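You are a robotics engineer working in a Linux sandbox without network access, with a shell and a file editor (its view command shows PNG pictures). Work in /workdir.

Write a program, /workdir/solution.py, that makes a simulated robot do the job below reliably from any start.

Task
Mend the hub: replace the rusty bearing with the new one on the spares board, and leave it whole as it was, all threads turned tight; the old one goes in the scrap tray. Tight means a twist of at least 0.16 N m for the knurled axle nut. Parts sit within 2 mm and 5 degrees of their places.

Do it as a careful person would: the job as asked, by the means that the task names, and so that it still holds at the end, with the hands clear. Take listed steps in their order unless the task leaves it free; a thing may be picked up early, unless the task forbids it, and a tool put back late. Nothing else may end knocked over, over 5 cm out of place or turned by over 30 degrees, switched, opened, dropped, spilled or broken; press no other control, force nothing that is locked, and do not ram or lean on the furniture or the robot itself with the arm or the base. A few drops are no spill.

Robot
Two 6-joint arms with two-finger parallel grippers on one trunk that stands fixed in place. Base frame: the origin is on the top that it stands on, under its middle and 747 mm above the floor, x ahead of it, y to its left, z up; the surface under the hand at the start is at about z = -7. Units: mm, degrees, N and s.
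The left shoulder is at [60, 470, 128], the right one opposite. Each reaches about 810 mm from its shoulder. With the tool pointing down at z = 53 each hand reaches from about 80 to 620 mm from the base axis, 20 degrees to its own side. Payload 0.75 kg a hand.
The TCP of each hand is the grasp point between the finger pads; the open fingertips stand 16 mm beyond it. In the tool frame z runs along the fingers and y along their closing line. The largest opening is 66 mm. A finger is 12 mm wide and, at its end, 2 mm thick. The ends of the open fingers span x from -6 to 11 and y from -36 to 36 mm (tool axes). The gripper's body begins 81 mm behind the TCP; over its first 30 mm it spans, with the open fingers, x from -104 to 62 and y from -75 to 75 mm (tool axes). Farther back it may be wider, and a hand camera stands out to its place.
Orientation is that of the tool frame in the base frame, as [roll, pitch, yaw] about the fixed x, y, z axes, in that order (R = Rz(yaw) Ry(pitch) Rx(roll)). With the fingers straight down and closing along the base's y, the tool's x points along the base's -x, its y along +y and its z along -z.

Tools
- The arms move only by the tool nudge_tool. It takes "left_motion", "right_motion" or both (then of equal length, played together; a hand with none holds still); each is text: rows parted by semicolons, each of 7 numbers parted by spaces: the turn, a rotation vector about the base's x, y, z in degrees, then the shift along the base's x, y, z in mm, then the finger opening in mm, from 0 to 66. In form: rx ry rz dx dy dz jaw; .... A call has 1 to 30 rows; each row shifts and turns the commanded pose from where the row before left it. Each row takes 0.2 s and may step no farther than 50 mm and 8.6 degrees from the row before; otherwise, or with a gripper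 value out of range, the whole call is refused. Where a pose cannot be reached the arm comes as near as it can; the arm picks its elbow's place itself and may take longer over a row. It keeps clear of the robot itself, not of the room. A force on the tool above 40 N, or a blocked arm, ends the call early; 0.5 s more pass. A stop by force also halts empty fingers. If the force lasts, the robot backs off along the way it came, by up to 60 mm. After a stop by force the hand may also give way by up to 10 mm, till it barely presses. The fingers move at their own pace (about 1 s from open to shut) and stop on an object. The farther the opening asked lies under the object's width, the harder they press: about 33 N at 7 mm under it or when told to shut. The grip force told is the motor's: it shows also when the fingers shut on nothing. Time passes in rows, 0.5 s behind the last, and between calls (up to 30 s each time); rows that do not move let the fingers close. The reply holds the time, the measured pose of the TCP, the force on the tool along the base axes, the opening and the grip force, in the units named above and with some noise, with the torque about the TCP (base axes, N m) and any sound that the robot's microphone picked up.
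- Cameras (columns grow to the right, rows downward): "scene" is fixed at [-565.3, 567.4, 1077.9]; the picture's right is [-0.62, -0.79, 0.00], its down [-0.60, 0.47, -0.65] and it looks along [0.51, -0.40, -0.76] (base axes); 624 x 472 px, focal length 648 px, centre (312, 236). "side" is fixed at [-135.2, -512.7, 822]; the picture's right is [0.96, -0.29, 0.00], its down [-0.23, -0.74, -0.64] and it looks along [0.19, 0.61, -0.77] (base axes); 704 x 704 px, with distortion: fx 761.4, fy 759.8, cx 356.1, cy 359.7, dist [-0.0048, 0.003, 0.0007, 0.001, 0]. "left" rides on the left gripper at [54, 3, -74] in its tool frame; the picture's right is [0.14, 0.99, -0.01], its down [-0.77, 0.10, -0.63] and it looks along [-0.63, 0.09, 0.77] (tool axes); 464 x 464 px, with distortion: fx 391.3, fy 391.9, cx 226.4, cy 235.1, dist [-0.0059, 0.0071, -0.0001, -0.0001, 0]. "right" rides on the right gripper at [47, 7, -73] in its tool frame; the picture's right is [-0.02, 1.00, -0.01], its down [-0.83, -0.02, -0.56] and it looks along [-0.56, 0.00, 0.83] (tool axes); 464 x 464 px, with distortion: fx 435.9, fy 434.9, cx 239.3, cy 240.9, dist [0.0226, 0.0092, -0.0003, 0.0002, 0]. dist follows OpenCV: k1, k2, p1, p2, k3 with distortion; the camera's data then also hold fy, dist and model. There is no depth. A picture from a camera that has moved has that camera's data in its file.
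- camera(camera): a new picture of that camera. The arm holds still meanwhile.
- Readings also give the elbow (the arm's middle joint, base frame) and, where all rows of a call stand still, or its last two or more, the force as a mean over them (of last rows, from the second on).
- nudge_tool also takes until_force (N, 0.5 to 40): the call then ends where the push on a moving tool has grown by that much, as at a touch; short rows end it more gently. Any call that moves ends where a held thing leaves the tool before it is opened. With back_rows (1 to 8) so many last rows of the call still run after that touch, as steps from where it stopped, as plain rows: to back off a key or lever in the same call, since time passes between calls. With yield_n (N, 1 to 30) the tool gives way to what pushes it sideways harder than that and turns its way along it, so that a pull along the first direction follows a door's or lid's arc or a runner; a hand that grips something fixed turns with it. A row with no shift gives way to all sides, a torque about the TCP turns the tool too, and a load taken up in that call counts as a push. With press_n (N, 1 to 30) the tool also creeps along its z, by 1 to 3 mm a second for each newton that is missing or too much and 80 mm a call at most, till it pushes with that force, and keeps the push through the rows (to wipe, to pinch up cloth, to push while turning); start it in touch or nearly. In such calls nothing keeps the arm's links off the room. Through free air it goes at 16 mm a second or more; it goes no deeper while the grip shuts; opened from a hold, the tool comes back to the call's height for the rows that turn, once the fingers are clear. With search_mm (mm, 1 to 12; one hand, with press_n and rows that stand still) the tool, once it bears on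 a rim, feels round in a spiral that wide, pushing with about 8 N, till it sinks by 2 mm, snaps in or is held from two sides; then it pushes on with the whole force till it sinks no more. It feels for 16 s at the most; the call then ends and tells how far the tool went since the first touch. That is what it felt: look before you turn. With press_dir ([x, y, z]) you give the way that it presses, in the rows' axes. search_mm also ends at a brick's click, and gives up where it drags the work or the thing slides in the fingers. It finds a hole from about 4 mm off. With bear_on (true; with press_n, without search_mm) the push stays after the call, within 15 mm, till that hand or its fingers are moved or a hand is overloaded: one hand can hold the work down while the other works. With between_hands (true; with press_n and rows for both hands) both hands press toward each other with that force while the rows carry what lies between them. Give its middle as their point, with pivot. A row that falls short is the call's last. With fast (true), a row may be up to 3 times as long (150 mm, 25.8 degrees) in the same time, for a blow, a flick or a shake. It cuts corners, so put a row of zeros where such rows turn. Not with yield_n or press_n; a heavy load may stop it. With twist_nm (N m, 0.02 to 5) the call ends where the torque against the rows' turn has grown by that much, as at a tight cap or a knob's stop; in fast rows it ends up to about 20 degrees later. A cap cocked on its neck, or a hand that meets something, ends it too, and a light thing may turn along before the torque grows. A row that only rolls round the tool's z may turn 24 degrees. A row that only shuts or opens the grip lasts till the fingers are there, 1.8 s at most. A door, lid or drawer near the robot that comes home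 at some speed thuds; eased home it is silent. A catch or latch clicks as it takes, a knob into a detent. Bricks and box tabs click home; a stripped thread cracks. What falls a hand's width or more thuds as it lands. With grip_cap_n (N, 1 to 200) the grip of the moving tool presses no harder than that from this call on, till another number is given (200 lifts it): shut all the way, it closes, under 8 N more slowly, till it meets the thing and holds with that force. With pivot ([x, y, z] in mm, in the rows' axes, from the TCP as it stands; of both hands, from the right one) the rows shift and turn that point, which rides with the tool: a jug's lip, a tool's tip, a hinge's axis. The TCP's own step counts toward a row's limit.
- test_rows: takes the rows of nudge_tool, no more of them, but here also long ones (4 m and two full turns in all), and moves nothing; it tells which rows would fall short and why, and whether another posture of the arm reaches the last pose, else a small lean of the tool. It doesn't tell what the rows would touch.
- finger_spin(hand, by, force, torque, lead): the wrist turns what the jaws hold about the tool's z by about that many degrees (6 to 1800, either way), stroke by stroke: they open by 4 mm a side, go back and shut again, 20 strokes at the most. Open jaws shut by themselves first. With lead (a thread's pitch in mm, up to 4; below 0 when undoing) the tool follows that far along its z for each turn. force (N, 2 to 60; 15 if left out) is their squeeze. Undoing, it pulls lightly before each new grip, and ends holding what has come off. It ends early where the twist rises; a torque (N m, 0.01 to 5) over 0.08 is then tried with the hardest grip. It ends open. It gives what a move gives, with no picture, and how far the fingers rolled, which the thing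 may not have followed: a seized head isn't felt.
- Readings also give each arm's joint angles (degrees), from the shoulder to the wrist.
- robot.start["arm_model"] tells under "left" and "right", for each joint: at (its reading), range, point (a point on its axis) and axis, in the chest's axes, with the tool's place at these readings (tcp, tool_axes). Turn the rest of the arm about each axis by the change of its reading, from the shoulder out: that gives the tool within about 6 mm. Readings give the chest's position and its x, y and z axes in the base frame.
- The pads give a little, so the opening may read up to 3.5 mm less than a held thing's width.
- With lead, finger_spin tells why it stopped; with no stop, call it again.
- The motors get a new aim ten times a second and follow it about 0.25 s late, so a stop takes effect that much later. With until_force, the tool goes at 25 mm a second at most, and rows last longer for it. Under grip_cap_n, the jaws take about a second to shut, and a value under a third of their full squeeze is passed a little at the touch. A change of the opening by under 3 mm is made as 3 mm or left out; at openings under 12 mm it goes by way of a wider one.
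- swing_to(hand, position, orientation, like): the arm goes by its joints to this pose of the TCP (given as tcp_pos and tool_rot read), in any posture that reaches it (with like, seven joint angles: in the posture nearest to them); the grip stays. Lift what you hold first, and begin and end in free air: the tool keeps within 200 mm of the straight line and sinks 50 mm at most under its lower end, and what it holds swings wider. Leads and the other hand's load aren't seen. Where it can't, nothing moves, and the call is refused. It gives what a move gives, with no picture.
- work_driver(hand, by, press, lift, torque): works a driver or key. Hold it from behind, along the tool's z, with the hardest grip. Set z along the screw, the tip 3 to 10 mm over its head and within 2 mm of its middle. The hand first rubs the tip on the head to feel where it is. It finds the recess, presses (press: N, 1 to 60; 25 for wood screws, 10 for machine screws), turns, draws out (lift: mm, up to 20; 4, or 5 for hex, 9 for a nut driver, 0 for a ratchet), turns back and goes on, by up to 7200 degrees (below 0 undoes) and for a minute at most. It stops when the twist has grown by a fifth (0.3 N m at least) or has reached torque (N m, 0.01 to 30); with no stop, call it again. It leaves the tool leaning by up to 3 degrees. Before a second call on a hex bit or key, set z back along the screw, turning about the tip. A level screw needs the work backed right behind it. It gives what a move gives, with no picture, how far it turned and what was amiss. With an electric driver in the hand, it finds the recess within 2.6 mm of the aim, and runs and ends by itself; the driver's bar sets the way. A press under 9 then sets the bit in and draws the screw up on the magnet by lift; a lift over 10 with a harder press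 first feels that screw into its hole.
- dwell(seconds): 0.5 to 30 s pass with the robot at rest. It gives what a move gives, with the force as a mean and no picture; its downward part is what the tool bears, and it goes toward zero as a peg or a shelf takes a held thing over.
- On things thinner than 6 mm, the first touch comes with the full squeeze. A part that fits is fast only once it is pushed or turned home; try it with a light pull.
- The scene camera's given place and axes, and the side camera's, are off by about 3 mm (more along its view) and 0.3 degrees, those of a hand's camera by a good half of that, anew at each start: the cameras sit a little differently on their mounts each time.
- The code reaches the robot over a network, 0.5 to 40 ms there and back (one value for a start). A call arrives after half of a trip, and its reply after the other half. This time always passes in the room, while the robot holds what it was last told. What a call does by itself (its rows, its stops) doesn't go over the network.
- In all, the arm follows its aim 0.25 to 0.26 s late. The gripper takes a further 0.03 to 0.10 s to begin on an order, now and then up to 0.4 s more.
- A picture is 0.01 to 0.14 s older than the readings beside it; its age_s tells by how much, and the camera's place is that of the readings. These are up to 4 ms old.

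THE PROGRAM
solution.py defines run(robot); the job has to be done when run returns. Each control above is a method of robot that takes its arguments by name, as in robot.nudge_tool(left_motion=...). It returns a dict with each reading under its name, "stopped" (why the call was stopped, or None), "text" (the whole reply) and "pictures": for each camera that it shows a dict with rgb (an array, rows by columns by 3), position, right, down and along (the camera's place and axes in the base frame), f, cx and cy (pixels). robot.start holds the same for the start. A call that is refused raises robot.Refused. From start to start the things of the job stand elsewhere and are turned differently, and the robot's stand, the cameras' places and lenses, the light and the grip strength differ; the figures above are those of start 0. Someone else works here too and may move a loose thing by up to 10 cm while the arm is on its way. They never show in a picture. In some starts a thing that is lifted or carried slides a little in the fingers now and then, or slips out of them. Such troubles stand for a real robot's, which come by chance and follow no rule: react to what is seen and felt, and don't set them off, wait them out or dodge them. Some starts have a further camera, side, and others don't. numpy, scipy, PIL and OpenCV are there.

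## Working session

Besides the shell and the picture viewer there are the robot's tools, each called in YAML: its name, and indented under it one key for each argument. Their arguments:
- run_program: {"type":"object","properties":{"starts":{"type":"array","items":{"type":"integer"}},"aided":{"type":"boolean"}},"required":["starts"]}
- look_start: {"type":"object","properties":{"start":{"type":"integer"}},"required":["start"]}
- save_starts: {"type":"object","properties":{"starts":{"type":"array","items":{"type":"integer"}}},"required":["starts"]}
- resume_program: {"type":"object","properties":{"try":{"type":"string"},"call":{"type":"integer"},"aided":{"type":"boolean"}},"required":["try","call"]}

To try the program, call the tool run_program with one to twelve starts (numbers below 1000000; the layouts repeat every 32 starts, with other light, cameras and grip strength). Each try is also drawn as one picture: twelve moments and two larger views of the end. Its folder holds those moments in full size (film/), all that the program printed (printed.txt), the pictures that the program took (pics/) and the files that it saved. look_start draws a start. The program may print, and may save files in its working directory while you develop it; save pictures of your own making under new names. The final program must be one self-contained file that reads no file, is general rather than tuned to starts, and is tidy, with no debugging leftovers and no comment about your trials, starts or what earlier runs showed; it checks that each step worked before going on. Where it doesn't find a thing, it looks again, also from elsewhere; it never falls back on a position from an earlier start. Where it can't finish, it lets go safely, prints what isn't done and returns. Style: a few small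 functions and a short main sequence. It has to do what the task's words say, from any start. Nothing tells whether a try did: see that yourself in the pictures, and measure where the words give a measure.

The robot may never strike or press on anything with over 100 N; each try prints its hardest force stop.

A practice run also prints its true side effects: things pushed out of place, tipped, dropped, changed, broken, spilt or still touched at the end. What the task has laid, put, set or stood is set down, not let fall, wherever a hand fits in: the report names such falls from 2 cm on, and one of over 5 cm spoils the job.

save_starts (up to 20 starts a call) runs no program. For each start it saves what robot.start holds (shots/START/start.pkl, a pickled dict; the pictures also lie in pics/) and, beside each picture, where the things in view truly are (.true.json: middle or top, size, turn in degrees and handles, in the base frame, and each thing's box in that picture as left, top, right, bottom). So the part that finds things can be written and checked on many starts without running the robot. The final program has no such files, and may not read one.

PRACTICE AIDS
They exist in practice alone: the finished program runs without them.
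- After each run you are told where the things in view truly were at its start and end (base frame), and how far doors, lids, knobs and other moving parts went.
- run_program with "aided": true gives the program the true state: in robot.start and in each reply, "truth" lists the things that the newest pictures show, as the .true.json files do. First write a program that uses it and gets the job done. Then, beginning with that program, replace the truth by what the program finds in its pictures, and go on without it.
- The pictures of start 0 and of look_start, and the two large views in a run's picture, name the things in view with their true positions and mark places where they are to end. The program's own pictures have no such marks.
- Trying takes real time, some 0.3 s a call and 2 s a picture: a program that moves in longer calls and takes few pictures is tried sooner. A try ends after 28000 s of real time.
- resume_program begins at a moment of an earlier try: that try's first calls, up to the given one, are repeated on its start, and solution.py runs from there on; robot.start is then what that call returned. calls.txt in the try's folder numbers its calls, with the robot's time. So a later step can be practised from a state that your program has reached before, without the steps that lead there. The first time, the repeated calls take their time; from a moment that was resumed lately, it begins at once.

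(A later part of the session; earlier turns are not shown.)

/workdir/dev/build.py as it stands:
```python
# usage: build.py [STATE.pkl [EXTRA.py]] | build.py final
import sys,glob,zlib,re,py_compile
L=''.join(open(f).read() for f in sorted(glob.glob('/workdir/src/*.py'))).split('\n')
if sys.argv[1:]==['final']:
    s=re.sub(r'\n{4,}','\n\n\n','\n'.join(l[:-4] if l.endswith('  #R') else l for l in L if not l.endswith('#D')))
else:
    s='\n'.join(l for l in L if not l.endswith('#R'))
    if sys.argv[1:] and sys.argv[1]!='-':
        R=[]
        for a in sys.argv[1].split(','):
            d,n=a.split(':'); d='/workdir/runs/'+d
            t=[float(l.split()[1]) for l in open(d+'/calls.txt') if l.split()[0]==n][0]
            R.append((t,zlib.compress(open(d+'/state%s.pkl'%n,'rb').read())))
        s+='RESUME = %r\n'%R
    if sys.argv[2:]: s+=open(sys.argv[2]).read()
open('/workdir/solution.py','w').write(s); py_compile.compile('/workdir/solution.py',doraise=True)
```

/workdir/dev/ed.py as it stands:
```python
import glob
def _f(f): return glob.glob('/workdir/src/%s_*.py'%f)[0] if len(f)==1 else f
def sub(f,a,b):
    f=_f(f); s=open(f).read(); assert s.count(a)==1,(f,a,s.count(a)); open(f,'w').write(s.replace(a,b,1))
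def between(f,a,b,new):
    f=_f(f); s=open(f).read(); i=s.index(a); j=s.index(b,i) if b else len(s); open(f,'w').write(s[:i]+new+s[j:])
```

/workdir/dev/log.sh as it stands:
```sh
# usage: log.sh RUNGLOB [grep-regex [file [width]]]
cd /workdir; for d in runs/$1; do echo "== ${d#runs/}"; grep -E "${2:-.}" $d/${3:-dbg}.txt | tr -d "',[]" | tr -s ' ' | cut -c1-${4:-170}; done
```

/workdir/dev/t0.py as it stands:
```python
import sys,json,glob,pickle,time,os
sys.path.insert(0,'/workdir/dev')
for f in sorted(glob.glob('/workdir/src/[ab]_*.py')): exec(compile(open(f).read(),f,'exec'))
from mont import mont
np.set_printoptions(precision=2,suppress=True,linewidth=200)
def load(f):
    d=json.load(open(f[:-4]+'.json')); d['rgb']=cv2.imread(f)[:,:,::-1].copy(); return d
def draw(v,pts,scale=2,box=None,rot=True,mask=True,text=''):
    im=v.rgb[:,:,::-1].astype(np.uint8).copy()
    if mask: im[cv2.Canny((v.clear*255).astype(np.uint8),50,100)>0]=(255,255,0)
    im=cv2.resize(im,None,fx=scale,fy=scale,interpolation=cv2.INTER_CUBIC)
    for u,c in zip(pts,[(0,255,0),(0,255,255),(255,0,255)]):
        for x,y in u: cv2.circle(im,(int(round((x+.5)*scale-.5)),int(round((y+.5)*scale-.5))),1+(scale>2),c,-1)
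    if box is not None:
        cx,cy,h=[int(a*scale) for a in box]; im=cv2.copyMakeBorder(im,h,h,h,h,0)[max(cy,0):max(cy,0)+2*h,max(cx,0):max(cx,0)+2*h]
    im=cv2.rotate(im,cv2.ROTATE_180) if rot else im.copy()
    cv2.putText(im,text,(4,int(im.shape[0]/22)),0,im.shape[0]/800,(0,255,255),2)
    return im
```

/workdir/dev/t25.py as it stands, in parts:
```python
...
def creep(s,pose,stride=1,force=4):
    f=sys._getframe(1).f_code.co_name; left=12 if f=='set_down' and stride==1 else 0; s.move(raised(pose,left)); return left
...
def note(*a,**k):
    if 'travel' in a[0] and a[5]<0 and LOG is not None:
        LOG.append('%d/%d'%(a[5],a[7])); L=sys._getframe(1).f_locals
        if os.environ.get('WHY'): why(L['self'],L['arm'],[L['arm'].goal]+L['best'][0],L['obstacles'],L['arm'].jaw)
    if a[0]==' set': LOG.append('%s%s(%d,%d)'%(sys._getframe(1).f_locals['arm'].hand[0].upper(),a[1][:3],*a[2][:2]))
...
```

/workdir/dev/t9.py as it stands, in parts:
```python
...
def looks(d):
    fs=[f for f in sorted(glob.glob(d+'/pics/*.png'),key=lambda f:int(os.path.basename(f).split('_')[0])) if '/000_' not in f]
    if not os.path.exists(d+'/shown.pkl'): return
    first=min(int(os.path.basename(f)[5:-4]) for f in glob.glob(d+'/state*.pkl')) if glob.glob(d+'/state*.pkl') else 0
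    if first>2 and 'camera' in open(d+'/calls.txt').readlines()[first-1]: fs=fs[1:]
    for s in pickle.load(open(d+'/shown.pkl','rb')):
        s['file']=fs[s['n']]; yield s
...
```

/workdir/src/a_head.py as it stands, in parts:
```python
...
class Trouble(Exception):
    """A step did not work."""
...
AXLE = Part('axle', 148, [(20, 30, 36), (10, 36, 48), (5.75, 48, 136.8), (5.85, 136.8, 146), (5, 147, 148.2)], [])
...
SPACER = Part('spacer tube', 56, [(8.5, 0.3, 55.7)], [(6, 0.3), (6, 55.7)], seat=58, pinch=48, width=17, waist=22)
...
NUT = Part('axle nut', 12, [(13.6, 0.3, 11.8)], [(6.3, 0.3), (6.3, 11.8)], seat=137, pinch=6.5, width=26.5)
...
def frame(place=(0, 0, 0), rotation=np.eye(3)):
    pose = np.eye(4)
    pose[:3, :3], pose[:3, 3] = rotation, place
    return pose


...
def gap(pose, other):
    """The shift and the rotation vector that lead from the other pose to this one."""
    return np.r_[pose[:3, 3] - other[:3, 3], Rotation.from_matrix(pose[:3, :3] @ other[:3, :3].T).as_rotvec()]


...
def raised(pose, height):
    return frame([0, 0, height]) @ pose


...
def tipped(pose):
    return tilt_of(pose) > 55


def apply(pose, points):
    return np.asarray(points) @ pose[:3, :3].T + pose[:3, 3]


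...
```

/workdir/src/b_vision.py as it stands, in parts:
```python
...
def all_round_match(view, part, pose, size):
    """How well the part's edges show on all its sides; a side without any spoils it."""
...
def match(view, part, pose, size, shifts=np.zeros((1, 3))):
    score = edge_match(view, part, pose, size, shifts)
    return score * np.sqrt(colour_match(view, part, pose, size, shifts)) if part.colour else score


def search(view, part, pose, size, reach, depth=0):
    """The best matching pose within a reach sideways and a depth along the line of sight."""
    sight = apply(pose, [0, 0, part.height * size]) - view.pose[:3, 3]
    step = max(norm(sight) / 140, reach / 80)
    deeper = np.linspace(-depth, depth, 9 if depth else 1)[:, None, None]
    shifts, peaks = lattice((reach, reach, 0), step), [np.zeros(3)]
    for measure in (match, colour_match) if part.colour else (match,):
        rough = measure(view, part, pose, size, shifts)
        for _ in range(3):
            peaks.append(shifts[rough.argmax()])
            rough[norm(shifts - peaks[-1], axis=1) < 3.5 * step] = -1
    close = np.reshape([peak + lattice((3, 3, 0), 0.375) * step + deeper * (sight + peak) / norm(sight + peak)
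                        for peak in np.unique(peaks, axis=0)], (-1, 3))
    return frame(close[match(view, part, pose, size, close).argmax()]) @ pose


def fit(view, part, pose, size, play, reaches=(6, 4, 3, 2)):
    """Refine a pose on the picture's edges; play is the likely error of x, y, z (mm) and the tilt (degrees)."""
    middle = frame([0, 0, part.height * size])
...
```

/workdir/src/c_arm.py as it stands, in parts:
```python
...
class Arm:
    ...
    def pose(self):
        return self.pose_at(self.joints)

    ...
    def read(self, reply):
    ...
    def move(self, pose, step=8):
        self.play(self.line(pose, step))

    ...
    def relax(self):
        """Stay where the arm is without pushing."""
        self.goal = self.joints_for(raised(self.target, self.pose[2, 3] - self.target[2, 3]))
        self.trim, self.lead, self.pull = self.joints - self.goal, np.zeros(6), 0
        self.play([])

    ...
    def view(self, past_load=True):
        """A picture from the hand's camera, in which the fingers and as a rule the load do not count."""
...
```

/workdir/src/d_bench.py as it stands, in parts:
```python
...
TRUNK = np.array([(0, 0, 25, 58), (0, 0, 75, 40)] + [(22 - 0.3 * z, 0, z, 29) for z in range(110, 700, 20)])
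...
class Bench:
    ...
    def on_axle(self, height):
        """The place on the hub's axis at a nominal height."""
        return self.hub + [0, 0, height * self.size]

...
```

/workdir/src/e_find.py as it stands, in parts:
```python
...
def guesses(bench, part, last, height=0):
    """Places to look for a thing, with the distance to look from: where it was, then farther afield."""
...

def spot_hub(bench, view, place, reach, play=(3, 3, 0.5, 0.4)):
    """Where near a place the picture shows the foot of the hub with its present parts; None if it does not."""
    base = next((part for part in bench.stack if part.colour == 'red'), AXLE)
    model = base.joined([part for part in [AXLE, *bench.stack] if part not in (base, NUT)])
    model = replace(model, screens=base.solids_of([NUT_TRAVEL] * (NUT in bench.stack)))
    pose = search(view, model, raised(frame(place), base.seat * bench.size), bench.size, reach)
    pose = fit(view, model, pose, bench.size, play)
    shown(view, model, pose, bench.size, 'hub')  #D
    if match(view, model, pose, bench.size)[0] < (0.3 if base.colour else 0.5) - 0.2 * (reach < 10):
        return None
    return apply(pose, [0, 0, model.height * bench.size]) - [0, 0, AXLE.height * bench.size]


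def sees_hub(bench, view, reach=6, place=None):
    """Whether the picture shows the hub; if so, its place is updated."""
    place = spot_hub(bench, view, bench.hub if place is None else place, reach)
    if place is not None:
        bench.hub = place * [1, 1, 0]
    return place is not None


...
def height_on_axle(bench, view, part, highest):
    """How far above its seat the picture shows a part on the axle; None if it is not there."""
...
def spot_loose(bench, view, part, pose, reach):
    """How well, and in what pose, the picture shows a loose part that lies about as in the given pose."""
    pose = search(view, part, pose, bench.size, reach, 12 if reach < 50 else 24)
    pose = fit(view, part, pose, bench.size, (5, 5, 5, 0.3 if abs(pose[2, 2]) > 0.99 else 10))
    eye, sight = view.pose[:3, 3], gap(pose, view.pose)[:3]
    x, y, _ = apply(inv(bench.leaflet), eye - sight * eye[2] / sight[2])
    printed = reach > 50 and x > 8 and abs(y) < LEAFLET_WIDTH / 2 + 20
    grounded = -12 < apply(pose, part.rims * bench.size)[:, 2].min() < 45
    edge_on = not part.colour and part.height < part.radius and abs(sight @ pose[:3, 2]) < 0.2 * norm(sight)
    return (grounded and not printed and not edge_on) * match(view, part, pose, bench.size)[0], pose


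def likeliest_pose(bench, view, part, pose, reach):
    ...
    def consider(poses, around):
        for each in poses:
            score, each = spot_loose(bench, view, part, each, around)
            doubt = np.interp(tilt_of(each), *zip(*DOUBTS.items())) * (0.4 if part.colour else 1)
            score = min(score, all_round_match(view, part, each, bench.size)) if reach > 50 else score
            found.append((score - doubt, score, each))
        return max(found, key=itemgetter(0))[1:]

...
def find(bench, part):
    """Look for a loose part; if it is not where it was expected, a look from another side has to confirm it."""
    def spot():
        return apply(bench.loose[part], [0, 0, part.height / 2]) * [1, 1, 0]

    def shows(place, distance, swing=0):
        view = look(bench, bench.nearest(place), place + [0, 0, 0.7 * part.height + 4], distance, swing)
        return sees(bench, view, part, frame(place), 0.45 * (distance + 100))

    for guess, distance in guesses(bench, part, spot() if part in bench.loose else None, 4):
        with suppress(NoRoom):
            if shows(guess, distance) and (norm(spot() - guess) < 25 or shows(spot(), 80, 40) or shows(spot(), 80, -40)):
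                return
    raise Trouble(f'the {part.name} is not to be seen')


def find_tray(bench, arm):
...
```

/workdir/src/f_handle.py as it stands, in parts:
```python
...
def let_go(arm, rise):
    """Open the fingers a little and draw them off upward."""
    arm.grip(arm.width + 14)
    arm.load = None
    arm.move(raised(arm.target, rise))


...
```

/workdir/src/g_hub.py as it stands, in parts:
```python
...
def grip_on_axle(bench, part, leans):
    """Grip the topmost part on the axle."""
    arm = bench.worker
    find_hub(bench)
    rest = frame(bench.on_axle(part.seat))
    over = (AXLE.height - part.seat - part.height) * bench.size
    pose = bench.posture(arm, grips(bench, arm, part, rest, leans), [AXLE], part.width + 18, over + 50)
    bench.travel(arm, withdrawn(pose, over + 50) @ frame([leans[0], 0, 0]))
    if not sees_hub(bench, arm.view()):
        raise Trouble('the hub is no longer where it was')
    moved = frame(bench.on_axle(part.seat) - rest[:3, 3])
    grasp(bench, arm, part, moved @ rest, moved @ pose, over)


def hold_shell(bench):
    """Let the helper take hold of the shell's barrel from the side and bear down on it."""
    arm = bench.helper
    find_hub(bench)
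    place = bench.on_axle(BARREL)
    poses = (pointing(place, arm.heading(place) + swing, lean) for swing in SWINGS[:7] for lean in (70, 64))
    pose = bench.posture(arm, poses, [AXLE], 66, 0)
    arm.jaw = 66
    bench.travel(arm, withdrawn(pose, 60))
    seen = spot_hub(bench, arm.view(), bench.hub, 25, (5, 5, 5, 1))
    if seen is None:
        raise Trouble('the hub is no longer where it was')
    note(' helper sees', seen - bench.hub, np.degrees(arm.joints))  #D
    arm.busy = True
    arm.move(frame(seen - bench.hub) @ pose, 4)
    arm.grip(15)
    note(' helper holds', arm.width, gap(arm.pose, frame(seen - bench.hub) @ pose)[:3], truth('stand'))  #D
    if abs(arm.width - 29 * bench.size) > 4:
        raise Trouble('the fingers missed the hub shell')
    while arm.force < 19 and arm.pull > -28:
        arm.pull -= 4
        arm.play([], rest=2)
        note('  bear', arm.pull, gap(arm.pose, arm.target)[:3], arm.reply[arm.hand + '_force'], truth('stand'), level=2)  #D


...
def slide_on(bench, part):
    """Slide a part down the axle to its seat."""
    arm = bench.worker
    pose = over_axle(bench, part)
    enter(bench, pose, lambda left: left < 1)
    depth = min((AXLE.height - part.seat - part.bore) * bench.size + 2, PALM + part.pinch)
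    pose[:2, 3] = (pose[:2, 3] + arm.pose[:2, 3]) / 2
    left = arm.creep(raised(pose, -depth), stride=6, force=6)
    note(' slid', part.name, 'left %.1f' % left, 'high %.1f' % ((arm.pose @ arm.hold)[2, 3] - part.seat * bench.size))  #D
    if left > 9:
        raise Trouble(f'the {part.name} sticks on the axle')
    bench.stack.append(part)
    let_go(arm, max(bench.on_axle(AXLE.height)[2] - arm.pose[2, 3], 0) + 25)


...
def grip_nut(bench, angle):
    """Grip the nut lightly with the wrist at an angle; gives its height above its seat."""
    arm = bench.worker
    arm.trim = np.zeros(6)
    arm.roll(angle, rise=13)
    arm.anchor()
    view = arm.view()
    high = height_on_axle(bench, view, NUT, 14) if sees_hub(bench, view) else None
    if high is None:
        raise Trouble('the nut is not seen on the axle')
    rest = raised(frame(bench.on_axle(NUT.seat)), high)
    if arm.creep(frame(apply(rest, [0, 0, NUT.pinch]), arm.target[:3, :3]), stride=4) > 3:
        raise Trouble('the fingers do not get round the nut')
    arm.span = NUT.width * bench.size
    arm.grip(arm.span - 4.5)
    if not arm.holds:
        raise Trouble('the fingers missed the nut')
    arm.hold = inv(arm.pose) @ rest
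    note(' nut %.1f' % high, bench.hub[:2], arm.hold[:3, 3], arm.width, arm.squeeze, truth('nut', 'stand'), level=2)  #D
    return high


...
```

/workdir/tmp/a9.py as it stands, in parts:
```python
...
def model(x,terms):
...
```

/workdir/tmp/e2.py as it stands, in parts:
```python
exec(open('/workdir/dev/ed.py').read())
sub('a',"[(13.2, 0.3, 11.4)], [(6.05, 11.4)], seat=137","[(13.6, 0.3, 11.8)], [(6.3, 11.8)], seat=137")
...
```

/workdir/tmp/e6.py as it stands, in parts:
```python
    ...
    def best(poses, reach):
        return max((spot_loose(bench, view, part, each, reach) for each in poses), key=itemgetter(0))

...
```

```bash
cd /workdir; grep -B7 -A10 'spacer tube sticks' runs/050_start32/all.txt | cut -c1-260; cat > tmp/q.py <<'E'
__name__='x'; exec(open('/workdir/dev/t9.py').read())
from collections import defaultdict
D=defaultdict(list)
for d in sorted(glob.glob('/workdir/runs/04[45]*')+glob.glob('/workdir/runs/05*')):
    for s in looks(d):
        if s['tag']!='loose': D[s['tag'],s['part']['name'],len(s['part']['solids']),len(s['part']['screens'])].append((s['score'],int(d.split('start')[1])))
for k in sorted(D):
    a=np.array(sorted(D[k])); print(k,len(a),np.percentile(a[:,0],[0,5,25,50,100]).round(2),a[:4,1])
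E
cp tmp/q.py dev/t32.py; python3 tmp/q.py
```

```text
628/798   see hub axle [138.81  -6.58  -0.06] [-0.1  0.4] 0.71 p69
630/800   see hand spacer tube [137.43  -5.64 159.66] [0.1 0.1] 0.66 scores [0.66 0.58 0.45 0.4 ] slid [-0.23 -0.23  0.63  0.2   0.16  0.  ] free [-0.37 -0.24  0.98  0.19  0.22  0.  ] p70
634/804    creep 1 4.6/5 3.0/5 0.6/5 -0.8/5 aim 0.7 [-0.   -0.22] trim [-0.1 -0.1  0.2 -0.1 -0.2 -0.1]
647/816    creep 1 9.6/5 9.4/5 7.6/5 7.1/5 7.1/3 6.7/5 6.6/2 5.9/5 5.4/7 4.4/4 3.1/4 3.1/3 -1.0/4 aim -1.3 [-0.02  0.44] trim [ 0.1  0.4 -0.6 -0.1  0.3 -0.2]
647/816  enter spacer tube 0 left -1.0 [-0.42  0.04]
652/822    creep 1 83.3/5 78.0/5 74.1/8 69.6/12 65.9/15 aim 55.7 [ 0.19 -0.58] trim [-0.   0.7 -1.1 -0.   0.7  0. ]
652/822  slid spacer tube left 65.9 high 63.9
652/822 TROUBLE the spacer tube sticks on the axle | mount:1597 slide_on:1368
659/830    travel right [132.63 -29.36 189.89] [81. 28. 62. -1. 93.  4.] room 45 ends 45 5
662/832   see hub axle [138.43  -6.34   0.07] [-0.1  0.2] 0.67 p71
662/832   see axle spacer tube [138.35  -6.02  55.76] [-0.  0.] 0.72 lift -1.59 p71
662/832 STEP mount spacer tube [('axle st', 124, -10, 66, 0), ('spacer ', 125, -10, 78, 0)]
662/832    travel right [138.71 -30.53 189.89] [ 80.  28.  62.  -1.  93. -12.] room 45 ends 45 5
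665/835   see hub axle [138.44  -6.43   0.21] [-0.   0.2] 0.7 p72
665/835   see axle spacer tube [138.42  -5.9   55.46] [-0.  0.] 0.73 lift -1.89 p72
665/835  mounted spacer tube -1.894510284267092 [('axle st', 124, -10, 66, 0), ('spacer ', 125, -10, 78, 0)]
665/835 STEP mount hub shell [('axle st', 124, -10, 66, 0), ('hub she', -130, -127, 24, 0)]
665/835    travel right [-102.98 -155.1   113.96] [118.  14.  97.  -1.  73.   5.] room 24 ends 43 24
('axle', 'axle nut', 1, 14) 184 [0.56 0.6  0.66 0.69 0.81] [55. 33. 33. 55.]
('axle', 'axle nut', 1, 15) 80 [0.62 0.64 0.68 0.72 0.85] [40. 40. 40. 36.]
('axle', 'dust cap', 2, 12) 9 [0.68 0.68 0.72 0.75 0.8 ] [33. 55. 59. 44.]
('axle', 'dust cap', 2, 13) 9 [0.69 0.7  0.74 0.75 0.85] [25. 61. 43. 32.]
('axle', 'hub shell', 6, 7) 9 [0.7  0.71 0.71 0.73 0.74] [43. 25. 61. 32.]
('axle', 'new bearing', 1, 5) 10 [0.75 0.76 0.78 0.8  0.85] [46. 32. 35. 41.]
('axle', 'new bearing', 1, 11) 8 [0.74 0.75 0.78 0.8  0.83] [54. 33. 38. 59.]
('axle', 'rusty bearing', 1, 5) 1 [0.68 0.68 0.68 0.68 0.68] [39.]
('axle', 'spacer tube', 1, 6) 10 [0.68 0.69 0.71 0.74 0.77] [61. 25. 43. 32.]
('cal', 'hub shell', 5, 4) 480 [0.59 0.63 0.66 0.68 0.79] [46. 46. 46. 46.]
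('hand', 'axle nut', 1, 0) 53 [0.52 0.53 0.6  0.63 0.74] [46. 45. 39. 55.]
('hand', 'dust cap', 2, 0) 53 [0.64 0.68 0.73 0.77 0.86] [59. 46. 54. 49.]
('hand', 'dust cap', 2, 5) 20 [0.66 0.68 0.73 0.75 0.82] [46.  5. 32. 61.]
('hand', 'hub shell', 6, 0) 29 [0.85 0.87 0.9  0.91 0.95] [46. 32. 61. 40.]
('hand', 'hub shell', 6, 5) 11 [0.82 0.83 0.87 0.89 0.91] [46.  5. 61. 36.]
('hand', 'new bearing', 1, 0) 58 [0.76 0.79 0.83 0.85 0.96] [33. 46. 55. 33.]
('hand', 'rusty bearing', 1, 0) 28 [0.69 0.69 0.77 0.8  0.86] [32. 61. 55. 43.]
('hand', 'rusty bearing', 1, 5) 19 [0.48 0.54 0.65 0.71 0.84] [46. 61. 32. 35.]
('hand', 'spacer tube', 1, 0) 28 [0.66 0.67 0.72 0.75 0.87] [32. 46. 36. 43.]
('hand', 'spacer tube', 1, 5) 10 [0.49 0.55 0.66 0.69 0.72] [46. 61. 39. 43.]
('hub', 'axle', 5, 0) 10 [0.54 0.55 0.58 0.62 0.68] [46. 39. 40. 61.]
('hub', 'axle', 6, 0) 42 [0.45 0.53 0.61 0.67 0.81] [46. 46. 36. 32.]
('hub', 'axle', 7, 0) 40 [0.51 0.59 0.63 0.68 0.8 ] [46. 46. 61. 32.]
('hub', 'hub shell', 11, 0) 8 [0.53 0.57 0.65 0.68 0.73] [59. 33. 49. 55.]
('hub', 'hub shell', 12, 0) 75 [0.33 0.43 0.6  0.64 0.72] [59. 33. 45. 49.]
('hub', 'hub shell', 13, 0) 49 [0.55 0.6  0.67 0.68 0.73] [40.  5. 40. 46.]
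('hub', 'hub shell', 14, 0) 57 [0.37 0.55 0.6  0.63 0.69] [59. 44. 55.  5.]
('hub', 'hub shell', 14, 1) 283 [0.04 0.49 0.6  0.63 0.7 ] [42. 42. 42. 42.]
('hub', 'hub shell', 15, 0) 18 [0.55 0.59 0.63 0.66 0.71] [40. 36. 35. 25.]
('hub', 'hub shell', 15, 1) 89 [0.27 0.46 0.64 0.67 0.71] [40. 40. 40. 40.]
```

```bash
cd /workdir; for d in runs/04[45]* runs/050*; do grep -B1 ' slid ' $d/all.txt | grep -v -E '^--|see hand|see hub|travel|grasp|see loose' | paste - - | grep -E 'spacer|shell|bearing' | python3 -c "
import sys,re
for l in sys.stdin:
    f=[int(x) for x in re.findall(r'\d/(-?\d+) ',l.split('creep')[1].split('aim')[0])]
    if len(f)>8 or 'spacer' in l: print('${d#*start}',l.split('slid')[1].strip()[:34],' '.join(map(str,f)),l.split('aim')[1].split('\t')[0][5:])
"; done 2>&1 | cut -c1-200
```

```text
25 new bearing left 0.2 high 3.9 4 5 4 4 4 5 3 4 4 5 5 4 4 4 6 5 5 5 5 [-0.45  0.1 ] trim [-0.7  0.2 -0.3  0.1 -0.2 -0.3]
25 spacer tube left 2.6 high 0.6 3 4 4 4 4 5 2 4 6 5 4 4 5 6 6 6 7 11 [-0.46 -0.44] trim [-0.8  0.2 -0.4 -0.2 -0.3  0. ]
25 hub shell left 1.3 high -0.7 3 4 4 4 5 4 4 4 6 9 11 [-0.99  0.18] trim [-0.8  0.2 -0.4 -0.2 -0.3 -0.3]
39 new bearing left 0.0 high 4.8 6 6 6 4 5 6 4 6 5 4 6 5 5 5 4 4 5 5 4 [-0.09  0.31] trim [-0.   0.3 -0.5 -0.2  0.3  0.5]
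39 spacer tube left 3.4 high 1.4 7 5 -4 9 8 8 7 8 8 7 8 9 9 10 12 10 13 14  [0.33 0.39] trim [-0.4  0.4 -0.7 -0.  -0.8 -0.1]
39 hub shell left 1.9 high -0.1 3 6 5 2 4 6 5 7 11 [0.09 0.2 ] trim [-0.1  0.  -0.  -0.1 -0.6 -0.1]
41 new bearing left -0.8 high 10.7 6 5 6 5 6 7 6 5 7 7 7 6 8 6 4 7 8 7 8 5 [-0.09  0.87] trim [ 0.2  0.3 -0.4  0.2 -1.1 -0.3]
41 spacer tube left 3.4 high 1.4 5 1 6 11 10 10 8 8 7 8 9 8 9 10 10 10 15 [-0.65  0.47] trim [ 0.5  0.6 -0.9  0.2 -1.  -0.1]
41 hub shell left 2.1 high 0.1 3 5 4 5 5 5 5 5 6 11 13 [-0.45  0.47] trim [ 0.6  0.4 -0.6  0.  -0.6  0.1]
45 new bearing left 3.8 high 1.8 5 5 5 5 6 6 6 7 7 14  [-0.47 -0.62] trim [ 0.1  0.  -0.  -0.1  0.1 -0. ]
54 new bearing left 4.3 high 2.3 4 4 3 4 5 6 9 6 12 [0.32 0.51] trim [ 0.  -0.   0.   0.3  0.1 -0.1]
61 new bearing left -0.4 high 2.0 6 4 6 5 5 5 6 5 6 5 5 4 5 4 5 5 6 5 4 [-0.09  0.24] trim [-0.1 -0.2  0.3 -0.1  0.  -0.2]
61 spacer tube left 4.5 high 2.5 6 6 12 11 10 9 7 6 7 7 7 7 7 7 8 16 [-0.01 -0.21] trim [-0.  -0.1  0.1  0.1 -0.9 -0. ]
61 hub shell left 2.6 high 0.6 4 4 3 4 4 4 6 5 10 14 [0.03 0.38] trim [-0.  -0.   0.   0.2  0.  -0.3]
32 new bearing left -0.5 high 4.9 5 6 5 4 4 5 4 4 5 6 5 6 5 6 6 5 4 5 7 [-0.11 -0.36] trim [-0.1  0.  -0.   0.1 -0.4 -0.5]
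32 spacer tube left 65.9 high 63.9 5 5 8 12 15  [ 0.19 -0.58] trim [-0.   0.7 -1.1 -0.   0.7  0. ]
32 hub shell left 1.7 high -0.3 3 4 3 4 4 5 5 5 5 8 12 [-0.02 -0.02] trim [ 0.1 -0.2  0.3  0.  -0.7 -0.2]
33 new bearing left 3.2 high 1.2 4 6 6 6 4 6 7 10 13  [-0.13 -0.77] trim [ 0.5 -0.2  0.3 -0.1  0.8  0.5]
35 new bearing left -0.4 high 11.2 6 6 4 3 5 5 5 6 5 5 7 5 5 6 5 6 6 7 7 [ 0.17 -0.4 ] trim [ 0.7 -0.1  0.1 -0.1 -0.7  0. ]
35 spacer tube left 2.9 high 0.9 6 6 5 5 8 8 6 7 8 6 8 8 8 9 8 10 11 14 [ 0.95 -0.6 ] trim [ 0.9  0.2 -0.2  0.4 -1.2 -0. ]
36 new bearing left -0.1 high 13.2 5 5 5 6 6 5 6 5 6 6 5 5 6 5 6 6 3 5 4 [-0.53  0.11] trim [-0.3  0.1 -0.1  0.1 -0.1 -0.5]
36 spacer tube left 3.7 high 1.7 4 12 12 8 8 8 10 8 8 8 8 8 9 8 9 8 11 16 [-0.59 -0.14] trim [-0.2  0.4 -0.4 -0.1 -1.  -0.2]
36 hub shell left 1.9 high -0.1 3 4 4 4 5 4 3 3 5 10 13 [0.04 0.3 ] trim [ 0.   0.2 -0.2  0.2 -0.1  0.1]
40 new bearing left 0.3 high 11.9 5 5 5 5 5 4 6 5 5 5 4 5 5 5 5 6 5 6 6 [-0.03  0.13] trim [-0.   0.  -0.   0.2  0.  -0.3]
40 spacer tube left 3.3 high 1.3 6 5 5 6 5 6 8 7 6 7 7 8 7 9 10 11 10 15 [-0.01  0.9 ] trim [-0.   0.2 -0.2 -0.  -1.   0.2]
40 hub shell left 1.7 high -0.3 4 4 4 4 4 4 4 3 6 8 13 [-0.12  0.1 ] trim [ 0.5  0.2 -0.2  0.2  0.1  0.2]
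43 new bearing left 0.9 high -0.4 6 6 6 6 6 7 6 6 6 6 6 6 6 7 7 6 6 6 8 12 14  [-0.63  0.28] trim [-0.6  0.1 -0.2 -0.4  1.1  0.1]
43 spacer tube left 4.9 high 2.9 6 5 6 5 5 6 6 6 6 6 6 8 7 10 15 [-1.01 -0.37] trim [-0.9  0.4 -0.5 -0.4 -0.4 -0.3]
43 hub shell left 2.3 high 0.3 6 6 6 6 5 6 5 11 14  [-0.64  0.45] trim [-0.6  0.2 -0.2 -0.4  1.1 -0.3]
44 new bearing left 3.5 high 1.5 4 5 5 6 5 6 10 11 16  [ 0.19 -0.06] trim [ 0.1 -0.   0.   0.  -0.2  0.2]
46 new bearing left 0.3 high 3.0 6 4 4 5 5 5 5 6 5 5 6 6 5 5 6 6 5 4 6 [-0.4   0.06] trim [-0.3 -0.2  0.3  0.  -0.2 -0.3]
```

```bash
cd /workdir; cat > tmp/p.py <<'E'
exec(open('/workdir/dev/ed.py').read())
sub('e',"""def spot_hub(bench, view, place, reach, play=(3, 3, 0.5, 0.4)):
    \"\"\"Where near a place the picture shows the foot of the hub with its present parts; None if it does not.\"\"\"
""","""def spot_hub(bench, view, place, reach, play=(3, 3, 0.5, 0.4)):
    \"\"\"Whether the picture clearly shows the hub with its present parts near a place, and where its foot fits best.\"\"\"
""")
sub('e',"""    if match(view, model, pose, bench.size)[0] < (0.3 if base.colour else 0.5) - 0.2 * (reach < 10):
        return None
    return apply(pose, [0, 0, model.height * bench.size]) - [0, 0, AXLE.height * bench.size]
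""","""    seen = match(view, model, pose, bench.size)[0] > (0.28 if base.colour else 0.42) - 0.18 * (reach < 10)
    return seen, apply(pose, [0, 0, model.height * bench.size]) - [0, 0, AXLE.height * bench.size]
""")
sub('e',"""    place = spot_hub(bench, view, bench.hub if place is None else place, reach)
    if place is not None:
        bench.hub = place * [1, 1, 0]
    return place is not None
""","""    seen, place = spot_hub(bench, view, bench.hub if place is None else place, reach)
    if seen:
        bench.hub = place * [1, 1, 0]
    return seen
""")
sub('e',"def sees_hub(bench, view, reach=6, place=None):","def sees_hub(bench, view, reach, place=None):")
sub('g',"if not sees_hub(bench, arm.view()):","if not sees_hub(bench, arm.view(), 6):")
sub('g',"""    seen = spot_hub(bench, arm.view(), bench.hub, 25, (5, 5, 5, 1))
    if seen is None:
        raise Trouble('the hub is no longer where it was')
    note(' helper sees', seen - bench.hub, np.degrees(arm.joints))  #D
    arm.busy = True
    arm.move(frame(seen - bench.hub) @ pose, 4)
""","""    seen, foot = spot_hub(bench, arm.view(), bench.hub, 25, (5, 5, 5, 1))
    if not seen:
        raise Trouble('the hub is no longer where it was')
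    note(' helper sees', foot - bench.hub, np.degrees(arm.joints))  #D
    arm.busy = True
    arm.move(frame(foot - bench.hub) @ pose, 4)
""")
sub('g',"gap(arm.pose, frame(seen - bench.hub) @ pose)","gap(arm.pose, frame(foot - bench.hub) @ pose)")
sub('g',"""    high = height_on_axle(bench, view, NUT, 14) if sees_hub(bench, view) else None
""","""    bench.hub = spot_hub(bench, view, bench.hub, 6)[1] * [1, 1, 0]
    high = height_on_axle(bench, view, NUT, 14)
""")
sub('g',"""    pose[:2, 3] = (pose[:2, 3] + arm.pose[:2, 3]) / 2
    left = arm.creep(raised(pose, -depth), stride=6, force=6)
    note(' slid', part.name, 'left %.1f' % left, 'high %.1f' % ((arm.pose @ arm.hold)[2, 3] - part.seat * bench.size))  #D
    if left > 9:
        raise Trouble(f'the {part.name} sticks on the axle')
    bench.stack.append(part)
    let_go(arm, max(bench.on_axle(AXLE.height)[2] - arm.pose[2, 3], 0) + 25)
""","""    for _ in range(3):
        pose[:2, 3] = (pose[:2, 3] + arm.pose[:2, 3]) / 2
        left = arm.creep(raised(pose, -depth), stride=6, force=6)
        note(' slid', part.name, 'left %.1f' % left, 'high %.1f' % ((arm.pose @ arm.hold)[2, 3] - part.seat * bench.size))  #D
        if left < 9:
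            bench.stack.append(part)
            return let_go(arm, max(bench.on_axle(AXLE.height)[2] - arm.pose[2, 3], 0) + 25)
        arm.relax()
    raise Trouble(f'the {part.name} sticks on the axle')
""")
sub('e',"""    grounded = -12 < apply(pose, part.rims * bench.size)[:, 2].min() < 45
""","""    grounded = -12 < apply(pose, part.rims * bench.size)[:, 2].min() < 45 and norm(pose[:2, 3]) > TRUNK[0, 3]
""")
sub('e',"""    return (grounded and not printed and not edge_on) * match(view, part, pose, bench.size)[0], pose
""","""    allowance = 1.3 if part is SPACER and not tipped(pose) else 1       # its polished sides mirror the table
    return (grounded and not printed and not edge_on) * allowance * match(view, part, pose, bench.size)[0], pose
""")
sub('e',"""            score = min(score, all_round_match(view, part, each, bench.size)) if reach > 50 else score
""","""            if doubt and reach > 50:
                score = min(score, all_round_match(view, part, each, bench.size))
""")
sub('e',"""    for guess, distance in guesses(bench, part, spot() if part in bench.loose else None, 4):
        with suppress(NoRoom):
            if shows(guess, distance) and (norm(spot() - guess) < 25 or shows(spot(), 80, 40) or shows(spot(), 80, -40)):
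                return
""","""    for guess, distance in guesses(bench, part, spot() if part in bench.loose else None, 4):
        known = dict(bench.loose)
        with suppress(NoRoom):
            if shows(guess, distance) and (norm(spot() - guess) < 25 or shows(spot(), 80, 40) or shows(spot(), 80, -40)):
                return
        bench.loose = known
""")
E
python3 tmp/p.py; ls runs/050_start4[26]/state*; grep STEP runs/050_start46/dbg.txt | cut -c1-60 | head -12
```

```text
runs/050_start42/state2.pkl
runs/050_start42/state30.pkl
runs/050_start42/state58.pkl
runs/050_start42/state81.pkl
runs/050_start46/state2.pkl
runs/050_start46/state245.pkl
runs/050_start46/state297.pkl
runs/050_start46/state300.pkl
runs/050_start46/state32.pkl
runs/050_start46/state363.pkl
runs/050_start46/state428.pkl
runs/050_start46/state546.pkl
runs/050_start46/state60.pkl
runs/050_start46/state612.pkl
runs/050_start46/state85.pkl
2/2 STEP survey [('axle st', 121, -66, 70, 0)]
32/45 STEP calibrate_helper [('axle st', 121, -66, 70, 0)]
60/98 STEP gauge_fingers [('axle st', 121, -66, 70, 0)]
85/124 STEP remove axle nut [('axle st', 121, -66, 70, 0), (
245/316 STEP remove dust cap [('axle st', 121, -66, 70, 0), 
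297/373 STEP inspect_bearings [('axle st', 121, -66, 70, 0)]
300/377 STEP remove hub shell [('axle st', 121, -66, 70, 0),
363/447 STEP remove spacer tube [('axle st', 121, -66, 70, 0
428/518 STEP remove rusty bearing [('axle st', 121, -66, 70,
546/659 STEP mount new bearing [('axle st', 121, -66, 70, 0)
612/740 STEP mount spacer tube [('axle st', 121, -66, 70, 0)
715/1072 STEP mount spacer tube [('axle st', 121, -66, 70, 0
```

```bash
cd /workdir; python3 dev/build.py 050_start42:81,050_start46:612
```

```text
(no output)
```

resume_program:
  try: "050_start42"
  call: 81
  aided: true

```text
start 42: the program ran to its end; ended at 982 s after 669 calls; force stops 0; side effects: none; picture: runs/052_start42/film.png
truly, at the start (base frame, mm): axle stand middle [208.0, -99.0, 71.0], turned -67.0 degrees; hub shell middle [208.0, -99.0, 83.0], turned -67.0 degrees; bearing middle [174.0, -292.0, 6.0], turned 74.0 degrees; dust cap middle [208.0, -99.0, 130.0], turned -67.0 degrees; knurled axle nut middle [208.0, -99.0, 147.0], turned -162.0 degrees; rusty bearing middle [208.0, -99.0, 118.0], turned -67.0 degrees; scrap tray top [59.0, 264.0, -3.0], turned 67.0 degrees; orange t-shirt middle [283.0, 512.0, 25.0], its own corners (two of the hem, then the upper outer ends) [[252.0, 593.0, -6.0], [285.0, 521.0, -6.0], [196.0, 446.0, -6.0], [344.0, 583.0, -6.0]], the middle of its top edge [274.0, 419.0, -5.0], 21% lying open; spares board middle [149.0, -263.0, -3.0], turned -82.0 degrees
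truly, at the end (base frame, mm): axle stand middle [207.0, -100.0, 71.0], turned -67.0 degrees; hub shell middle [207.0, -99.0, 83.0], turned -54.0 degrees; bearing middle [207.0, -99.0, 118.0], turned 87.0 degrees; dust cap middle [207.0, -99.0, 130.0], turned -71.0 degrees; knurled axle nut middle [207.0, -100.0, 144.0], turned -65.0 degrees; rusty bearing middle [52.0, 268.0, 2.0], turned -53.0 degrees; scrap tray top [59.0, 264.0, -3.0], turned 67.0 degrees; orange t-shirt middle [283.0, 512.0, 25.0], its own corners (two of the hem, then the upper outer ends) [[252.0, 593.0, -6.0], [285.0, 521.0, -6.0], [196.0, 446.0, -6.0], [344.0, 583.0, -6.0]], the middle of its top edge [274.0, 419.0, -5.0], 21% lying open; spares board middle [149.0, -263.0, -3.0], turned -82.0 degrees; hub leaflet middle [389.0, 93.0, 125.0], turned -74.0 degrees; scrap tray middle [59.0, 264.0, 3.0], turned -113.0 degrees
The hub is mended, and the rusty bearing is in the scrap tray.
```

resume_program:
  try: "050_start46"
  call: 612
  aided: true

```text
start 46: the program ran to its end; ended at 1252 s after 417 calls; force stops 0; side effects: none; picture: runs/053_start46/film.png
truly, at the start (base frame, mm): axle stand middle [121.0, -66.0, 70.0], turned -119.0 degrees; bearing middle [202.0, -278.0, 12.0], turned 144.0 degrees; hub shell middle [121.0, -66.0, 81.0], turned -119.0 degrees; bearing middle [121.0, -66.0, 113.0], turned -119.0 degrees; dust cap middle [121.0, -66.0, 124.0], turned -119.0 degrees; knurled axle nut middle [121.0, -66.0, 139.0], turned 65.0 degrees; rusty bearing middle [121.0, -66.0, 49.0], turned -119.0 degrees; scrap tray top [266.0, 227.0, 2.0], turned 71.0 degrees; hub leaflet middle [461.0, -107.0, 131.0], turned -96.0 degrees; spares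 board middle [214.0, -267.0, 3.0], turned -73.0 degrees; scrap tray middle [266.0, 227.0, 9.0], turned -109.0 degrees
truly, at the end (base frame, mm): axle stand middle [122.0, -67.0, 70.0], turned -123.0 degrees; bearing middle [122.0, -67.0, 49.0], turned 168.0 degrees; hub shell middle [122.0, -67.0, 81.0], turned -122.0 degrees; bearing middle [122.0, -67.0, 113.0], turned -122.0 degrees; dust cap middle [122.0, -67.0, 124.0], turned -120.0 degrees; knurled axle nut middle [122.0, -67.0, 137.0], turned -114.0 degrees; rusty bearing middle [272.0, 219.0, 7.0], turned -38.0 degrees; scrap tray top [266.0, 227.0, 2.0], turned 71.0 degrees; orange t-shirt middle [522.0, 438.0, 31.0], its own corners (two of the hem, then the upper outer ends) [[515.0, 524.0, 0.0], [527.0, 446.0, 0.0], [419.0, 399.0, -1.0], [601.0, 488.0, -1.0]], the middle of its top edge [486.0, 351.0, 0.0], 21% lying open; spares board middle [214.0, -267.0, 3.0], turned -73.0 degrees; scrap tray middle [266.0, 227.0, 9.0], turned -109.0 degrees; hub leaflet middle [461.0, -107.0, 131.0], turned -96.0 degrees
The hub is mended, and the rusty bearing is in the scrap tray.
```

```bash
cd /workdir; bash dev/log.sh '05[12]*' 'TROUB|!|Error|travel|after press|nut end|slid' dbg 200 | cut -c1-220
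```

```text
== 052_start42
472/613 slid new bearing left 4.1 high 2.1
502/646 after press 0.18848472508980763 22.1
554/703 slid dust cap left 1.1 high -0.9
683/878 TROUBLE the nut is not seen on the axle | mount:1605 screw_down:1491 grip_nut:1407
727/951 ! right stopped in row 16 (right hand): the torque grew by the amount asked; the commanded pose is now the measured one 202.61 -99.97 148.29 -0.9 -3.0 0.7
739/971 nut end 0.08316367406737868
```

```bash
cd /workdir; bash dev/log.sh '053*' 'TROUB|!|Error|travel|after press|nut end|slid' dbg 200 | cut -c1-220; grep -E 'see (hub|axle)|  nut ' runs/052_start42/all.txt | cut -c1-170 | tail -34; grep tighten runs/053_start46/all.txt
```

```text
== 053_start46
667/800 slid spacer tube left 5.1 high 3.1
731/872 slid hub shell left 2.7 high 0.7
761/903 after press 0.13016095886436574 23.9
813/958 slid dust cap left 1.8 high -0.2
978/1192 ! right stopped in row 10 (right hand): the held thing left the tool; the commanded pose is now the measured one 115.56 -60.16 138.46 1.2 9.3 6.6
978/1192 TROUBLE the right arm was stopped on its way | mount:1605 screw_down:1492 roll:569 play:489
1007/1224 ! right stopped in row 3 (right hand): the torque grew by the amount asked; the commanded pose is now the measured one 126.41 -62.92 139.43 -0.7 -1.7 -0.4
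1018/1241 nut end 0.23030384773198875
529/678   see hub hub shell [202.89 -99.22  56.83] [-0.1 -0.2] 0.39 p36
560/709   see hub hub shell [202.5  -99.33  56.93] [ 0.3 -0.1] 0.59 p38
560/709   see axle dust cap [203.03 -99.57 129.3 ] [-0.  0.] 0.79 lift -1.4 p38
580/733   see hub hub shell [202.87 -99.91  57.1 ] [ 0.2 -0.2] 0.31 p42
605/765   see hub hub shell [202.82 -99.54  56.95] [-0.1  0.4] 0.56 p44
609/770   see hub hub shell [202.13 -99.    56.89] [-0.2  0.1] 0.09 p45
609/770   see axle axle nut [201.79 -98.82 155.21] [-0.  0.] 0.67 lift 10.81 p45
621/783  nut 10.8 [201.7  -98.74] [-0.24 -1.03  5.85] 27.3 18.8 [('axle st', 207, -100, 71, 0), ('knurled', 207, -100, 155, 0)]
627/793   see hub hub shell [202.17 -98.94  56.93] [-0.2  0.1] 0.14 p46
627/793   see axle axle nut [201.83 -98.82 153.52] [-0.  0.] 0.63 lift 9.11 p46
635/802  nut 9.1 [201.75 -98.72] [ 0.15 -1.12  5.88] 26.7 19.1 [('axle st', 207, -100, 71, 0), ('knurled', 207, -100, 154, 0)]
641/812   see hub hub shell [202.33 -99.04  56.97] [-0.3  0.2] 0.15 p47
641/812   see axle axle nut [201.93 -98.79 152.39] [-0.  0.] 0.66 lift 7.99 p47
648/819  nut 8.0 [201.86 -98.69] [-0.55 -0.75  6.5 ] 26.1 15.6 [('axle st', 207, -100, 71, 0), ('knurled', 207, -100, 152, 0)]
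654/831   see hub hub shell [202.31 -98.72  56.95] [-0.3  0.1] 0.13 p48
654/831   see axle axle nut [201.93 -98.59 150.68] [-0.  0.] 0.66 lift 6.27 p48
662/840  nut 6.3 [201.84 -98.49] [ 0.05 -0.92  6.49] 26.7 15.6 [('axle st', 207, -100, 71, 0), ('knurled', 207, -100, 150, 0)]
668/850   see hub hub shell [202.23 -98.98  57.  ] [-0.2  0.2] 0.15 p49
668/850   see axle axle nut [201.89 -98.79 149.07] [-0.  0.] 0.67 lift 4.66 p49
676/858  nut 4.7 [201.81 -98.71] [-0.44 -0.72  5.72] 27.0 20.9 [('axle st', 207, -100, 71, 0), ('knurled', 207, -100, 149, 0)]
683/878   see hub hub shell [ 195.93 -104.19   56.92] [-0.1  0. ] 0.14 p50
683/878   see axle axle nut [ 195.78 -104.13  148.7 ] [-0.  0.] 0.1 lift 4.29 p50
690/888   see hub hub shell [202.77 -99.36  56.94] [-0.2  0.3] 0.62 p51
694/893   see hub hub shell [202.15 -99.04  56.84] [-0.2  0.1] 0.09 p52
694/893   see axle axle nut [201.78 -98.91 146.84] [-0.  0.] 0.7 lift 2.43 p52
709/909  nut 2.4 [201.74 -98.89] [-0.85 -0.96  4.36] 27.3 21.0 [('axle st', 207, -100, 71, 0), ('knurled', 207, -100, 147, 0)]
716/929   see hub hub shell [202.38 -99.    56.97] [-0.3  0.2] 0.18 p53
716/929   see axle axle nut [201.97 -98.82 145.86] [-0.  0.] 0.69 lift 1.46 p53
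725/938  nut 1.5 [201.92 -98.74] [ 0.77 -1.02  3.93] 27.3 19.4 [('axle st', 207, -100, 71, 0), ('knurled', 207, -100, 145, 0)]
739/971   see hub hub shell [203.15 -99.28  57.02] [-0.3  0.3] 0.61 p54
739/971   see axle axle nut [202.87 -98.78 144.49] [0. 0.] 0.76 lift 0.08 p54
739/971  nut end 0.08316367406737868
742/973   see hub hub shell [203.04 -99.39  56.98] [-0.3  0.3] 0.61 p55
742/973   see axle axle nut [202.75 -98.85 144.35] [0. 0.] 0.77 lift -0.06 p55
1010/1227   tighten -156 lag 1.53 0.16 [-121.0, -111.0]
1011/1229   tighten -154 lag 2.31 0.28 [-122.0, -113.0]
1012/1231   tighten -152 lag 2.88 0.35 [-123.0, -114.0]
```

```bash
cd /workdir; awk -F/ '$1>=900' runs/053_start46/all.txt | cut -c1-240; grep -E '^(97[4-9]|98[0-3]|100[5-9]) ' runs/053_start46/calls.txt | cut -c1-420
```

```text
903/1069    creep 1 9.3/6 2.3/5 0.9/5 0.4/4 -0.5/4 aim 0.3 [0.03 0.23] trim [-0.   0.  -0.1  0.1 -0.  -0.1]
905/1071  nut 9.5 [123.88 -63.92] [-0.16 -0.28  5.12] 24.6 21.4 [('axle st', 121, -66, 70, 0), ('knurled', 121, -66, 145, 0)]
911/1082   see hub hub shell [124.01 -63.73  52.38] [-0.  -0.2] 0.63 p28
911/1082   see axle axle nut [124.02 -64.07 139.61] [ 0. -0.] 0.74 lift 7.77 p28
916/1087    creep 1 11.0/5 4.2/5 2.3/5 0.4/4 0.1/5 aim 0.7 [0.09 0.02] trim [-0.1  0.  -0.   0.   0.1  0.1]
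918/1090  nut 7.8 [124.01 -64.07] [ 0.16 -0.37  6.25] 24.9 18.9 [('axle st', 121, -66, 70, 0), ('knurled', 121, -66, 144, 0)]
924/1101   see hub hub shell [124.49 -63.92  52.33] [-0.4 -0.1] 0.63 p29
924/1101   see axle axle nut [124.03 -64.05 137.99] [0. 0.] 0.71 lift 6.15 p29
929/1106    creep 1 8.7/4 5.7/6 4.0/5 2.3/5 0.1/4 aim 1.7 [-0.56 -0.45] trim [ 0.  -0.1  0.1  0.2 -0.  -0. ]
931/1107  nut 6.1 [123.91 -64.02] [ 0.51 -0.54  6.65] 24.9 19.5 [('axle st', 121, -66, 70, 0), ('knurled', 121, -66, 142, 0)]
937/1119   see hub hub shell [124.36 -63.79  52.43] [-0.2 -0. ] 0.62 p30
937/1119   see axle axle nut [124.15 -63.88 136.85] [-0. -0.] 0.76 lift 5.0 p30
944/1126    creep 1 7.8/3 5.8/6 3.0/4 2.1/5 1.8/5 1.1/5 -0.9/5 aim 0.1 [-0.11 -0.39] trim [-0.1 -0.1  0.1  0.  -0.2 -0. ]
946/1128  nut 5.0 [124.08 -63.84] [ 0.41 -0.34  5.6 ] 24.9 19.1 [('axle st', 121, -66, 70, 0), ('knurled', 121, -66, 141, 0)]
952/1139   see hub hub shell [124.45 -63.74  52.34] [-0.3 -0. ] 0.63 p31
952/1139   see axle axle nut [124.13 -63.84 135.22] [ 0. -0.] 0.73 lift 3.38 p31
959/1146    creep 1 7.1/5 4.4/5 3.2/5 2.4/5 1.4/5 0.8/5 -1.3/6 aim 0.2 [-0.45  0.18] trim [ 0.2 -0.2  0.3  0.  -0.2  0.2]
961/1148  nut 3.4 [124.02 -63.81] [-0.66 -0.64  5.13] 24.2 15.8 [('axle st', 121, -66, 70, 0), ('knurled', 121, -66, 139, 0)]
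968/1169   see hub hub shell [124.16 -63.93  52.51] [-0.3 -0.1] 0.62 p32
968/1169   see axle axle nut [123.82 -64.08 133.9 ] [ 0. -0.] 0.77 lift 2.06 p32
974/1175    creep 1 7.4/4 3.7/4 2.7/4 1.7/5 0.9/5 -0.1/5 aim 0.7 [-0.16  0.36] trim [ 0.  -0.1  0.1  0.1 -0.1  0. ]
976/1177  nut 2.1 [123.72 -64.08] [-0.37 -0.44  6.25] 24.0 15.2 [('axle st', 121, -66, 70, 0), ('knurled', 121, -66, 138, 0)]
978/1192   ! right ['stopped in row 10 (right hand): the held thing left the tool; the commanded pose is now the measured one'] [115.56 -60.16 138.46] [1.2, 9.3, 6.6]
978/1192 TROUBLE the right arm was stopped on its way | mount:1605 screw_down:1492 roll:569 play:489
985/1198 STEP mount axle nut [('axle st', 122, -66, 70, 0), ('knurled', 122, -66, 137, 0)]
985/1198    travel right [122.57 -88.54 186.02] [ 82.  17.  78.  -3.  86. -13.] room 38 ends 38 21
988/1204   see hub hub shell [125.92 -64.65  52.21] [-0.3  0.2] 0.61 p33
992/1208   see hub hub shell [125.6  -63.66  52.25] [0.1 0. ] 0.62 p34
992/1208   see axle axle nut [125.67 -63.55 133.72] [ 0. -0.] 0.76 lift 1.88 p34
1004/1221    creep 1 31.6/5 26.2/5 22.9/4 19.9/6 15.0/6 10.9/4 6.6/5 4.6/5 3.7/6 2.4/6 1.7/6 0.2/4 aim 0.6 [0.71 0.27] trim [-0.1  0.1 -0.1  0.2  0.2  0.2]
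1006/1223  nut 1.9 [125.68 -63.6 ] [ 0.01 -0.33  5.41] 24.2 18.4 [('axle st', 122, -66, 70, 0), ('knurled', 122, -66, 137, 0)]
1007/1224   ! right ['stopped in row 3 (right hand): the torque grew by the amount asked; the commanded pose is now the measured one'] [126.41 -62.92 139.43] [-0.7, -1.7, -0.4]
1010/1227   tighten -156 lag 1.53 0.16 [-121.0, -111.0]
1011/1229   tighten -154 lag 2.31 0.28 [-122.0, -113.0]
1012/1231   tighten -152 lag 2.88 0.35 [-123.0, -114.0]
1015/1234    travel right [124.42 -88.06 186.02] [ 82.  17.  77.  -3.  86. -13.] room 31 ends 32 25
1018/1241   see hub hub shell [125.78 -65.82  52.25] [-0.5  0.4] 0.63 p35
1018/1241   see axle axle nut [125.19 -65.19 132.07] [-0. -0.] 0.82 lift 0.23 p35
1018/1241  nut end 0.23030384773198875
1018/1241    travel right [123.81 -89.6  186.02] [ 82.  17.  78.  -3.  86. -13.] room 44 ends 44 3
1021/1243   see hub hub shell [125.47 -65.91  52.07] [-0.3  0.4] 0.63 p36
1021/1243   see axle axle nut [125.1  -65.38 132.05] [-0. -0.] 0.84 lift 0.21 p36
1021/1243  mounted axle nut 0.2063417539719694 [('axle st', 122, -67, 70, 0), ('knurled', 122, -67, 137, 0)]
1025/1246    travel right [ 329.9 -410.   317.9] [ 14.  -2.  73.  -3. 109.   3.] room 39 ends 39 22
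1029/1252 END [('axle st', 122, -67, 70, 0), ('bearing', 122, -67, 49, 0), ('hub she', 122, -67, 81, 0), ('bearing', 122, -67, 113, 0), ('dust ca', 122, -67, 124, 0), ('knurled', 122, -67, 137, 0), ('rusty b', 272, 219, 7, 0)]
974 1174.9 s nudge_tool
975 1176.2 s nudge_tool
976 1177.1 s nudge_tool
977 1188.0 s nudge_tool
978 1191.5 s nudge_tool
979 1192.2 s swing_to
980 1192.9 s swing_to
981 1193.6 s nudge_tool
982 1194.5 s nudge_tool
983 1196.5 s nudge_tool
1005 1222.1 s nudge_tool
1006 1223.0 s nudge_tool
1007 1224.1 s nudge_tool
1008 1224.8 s nudge_tool
1009 1225.7 s nudge_tool
```

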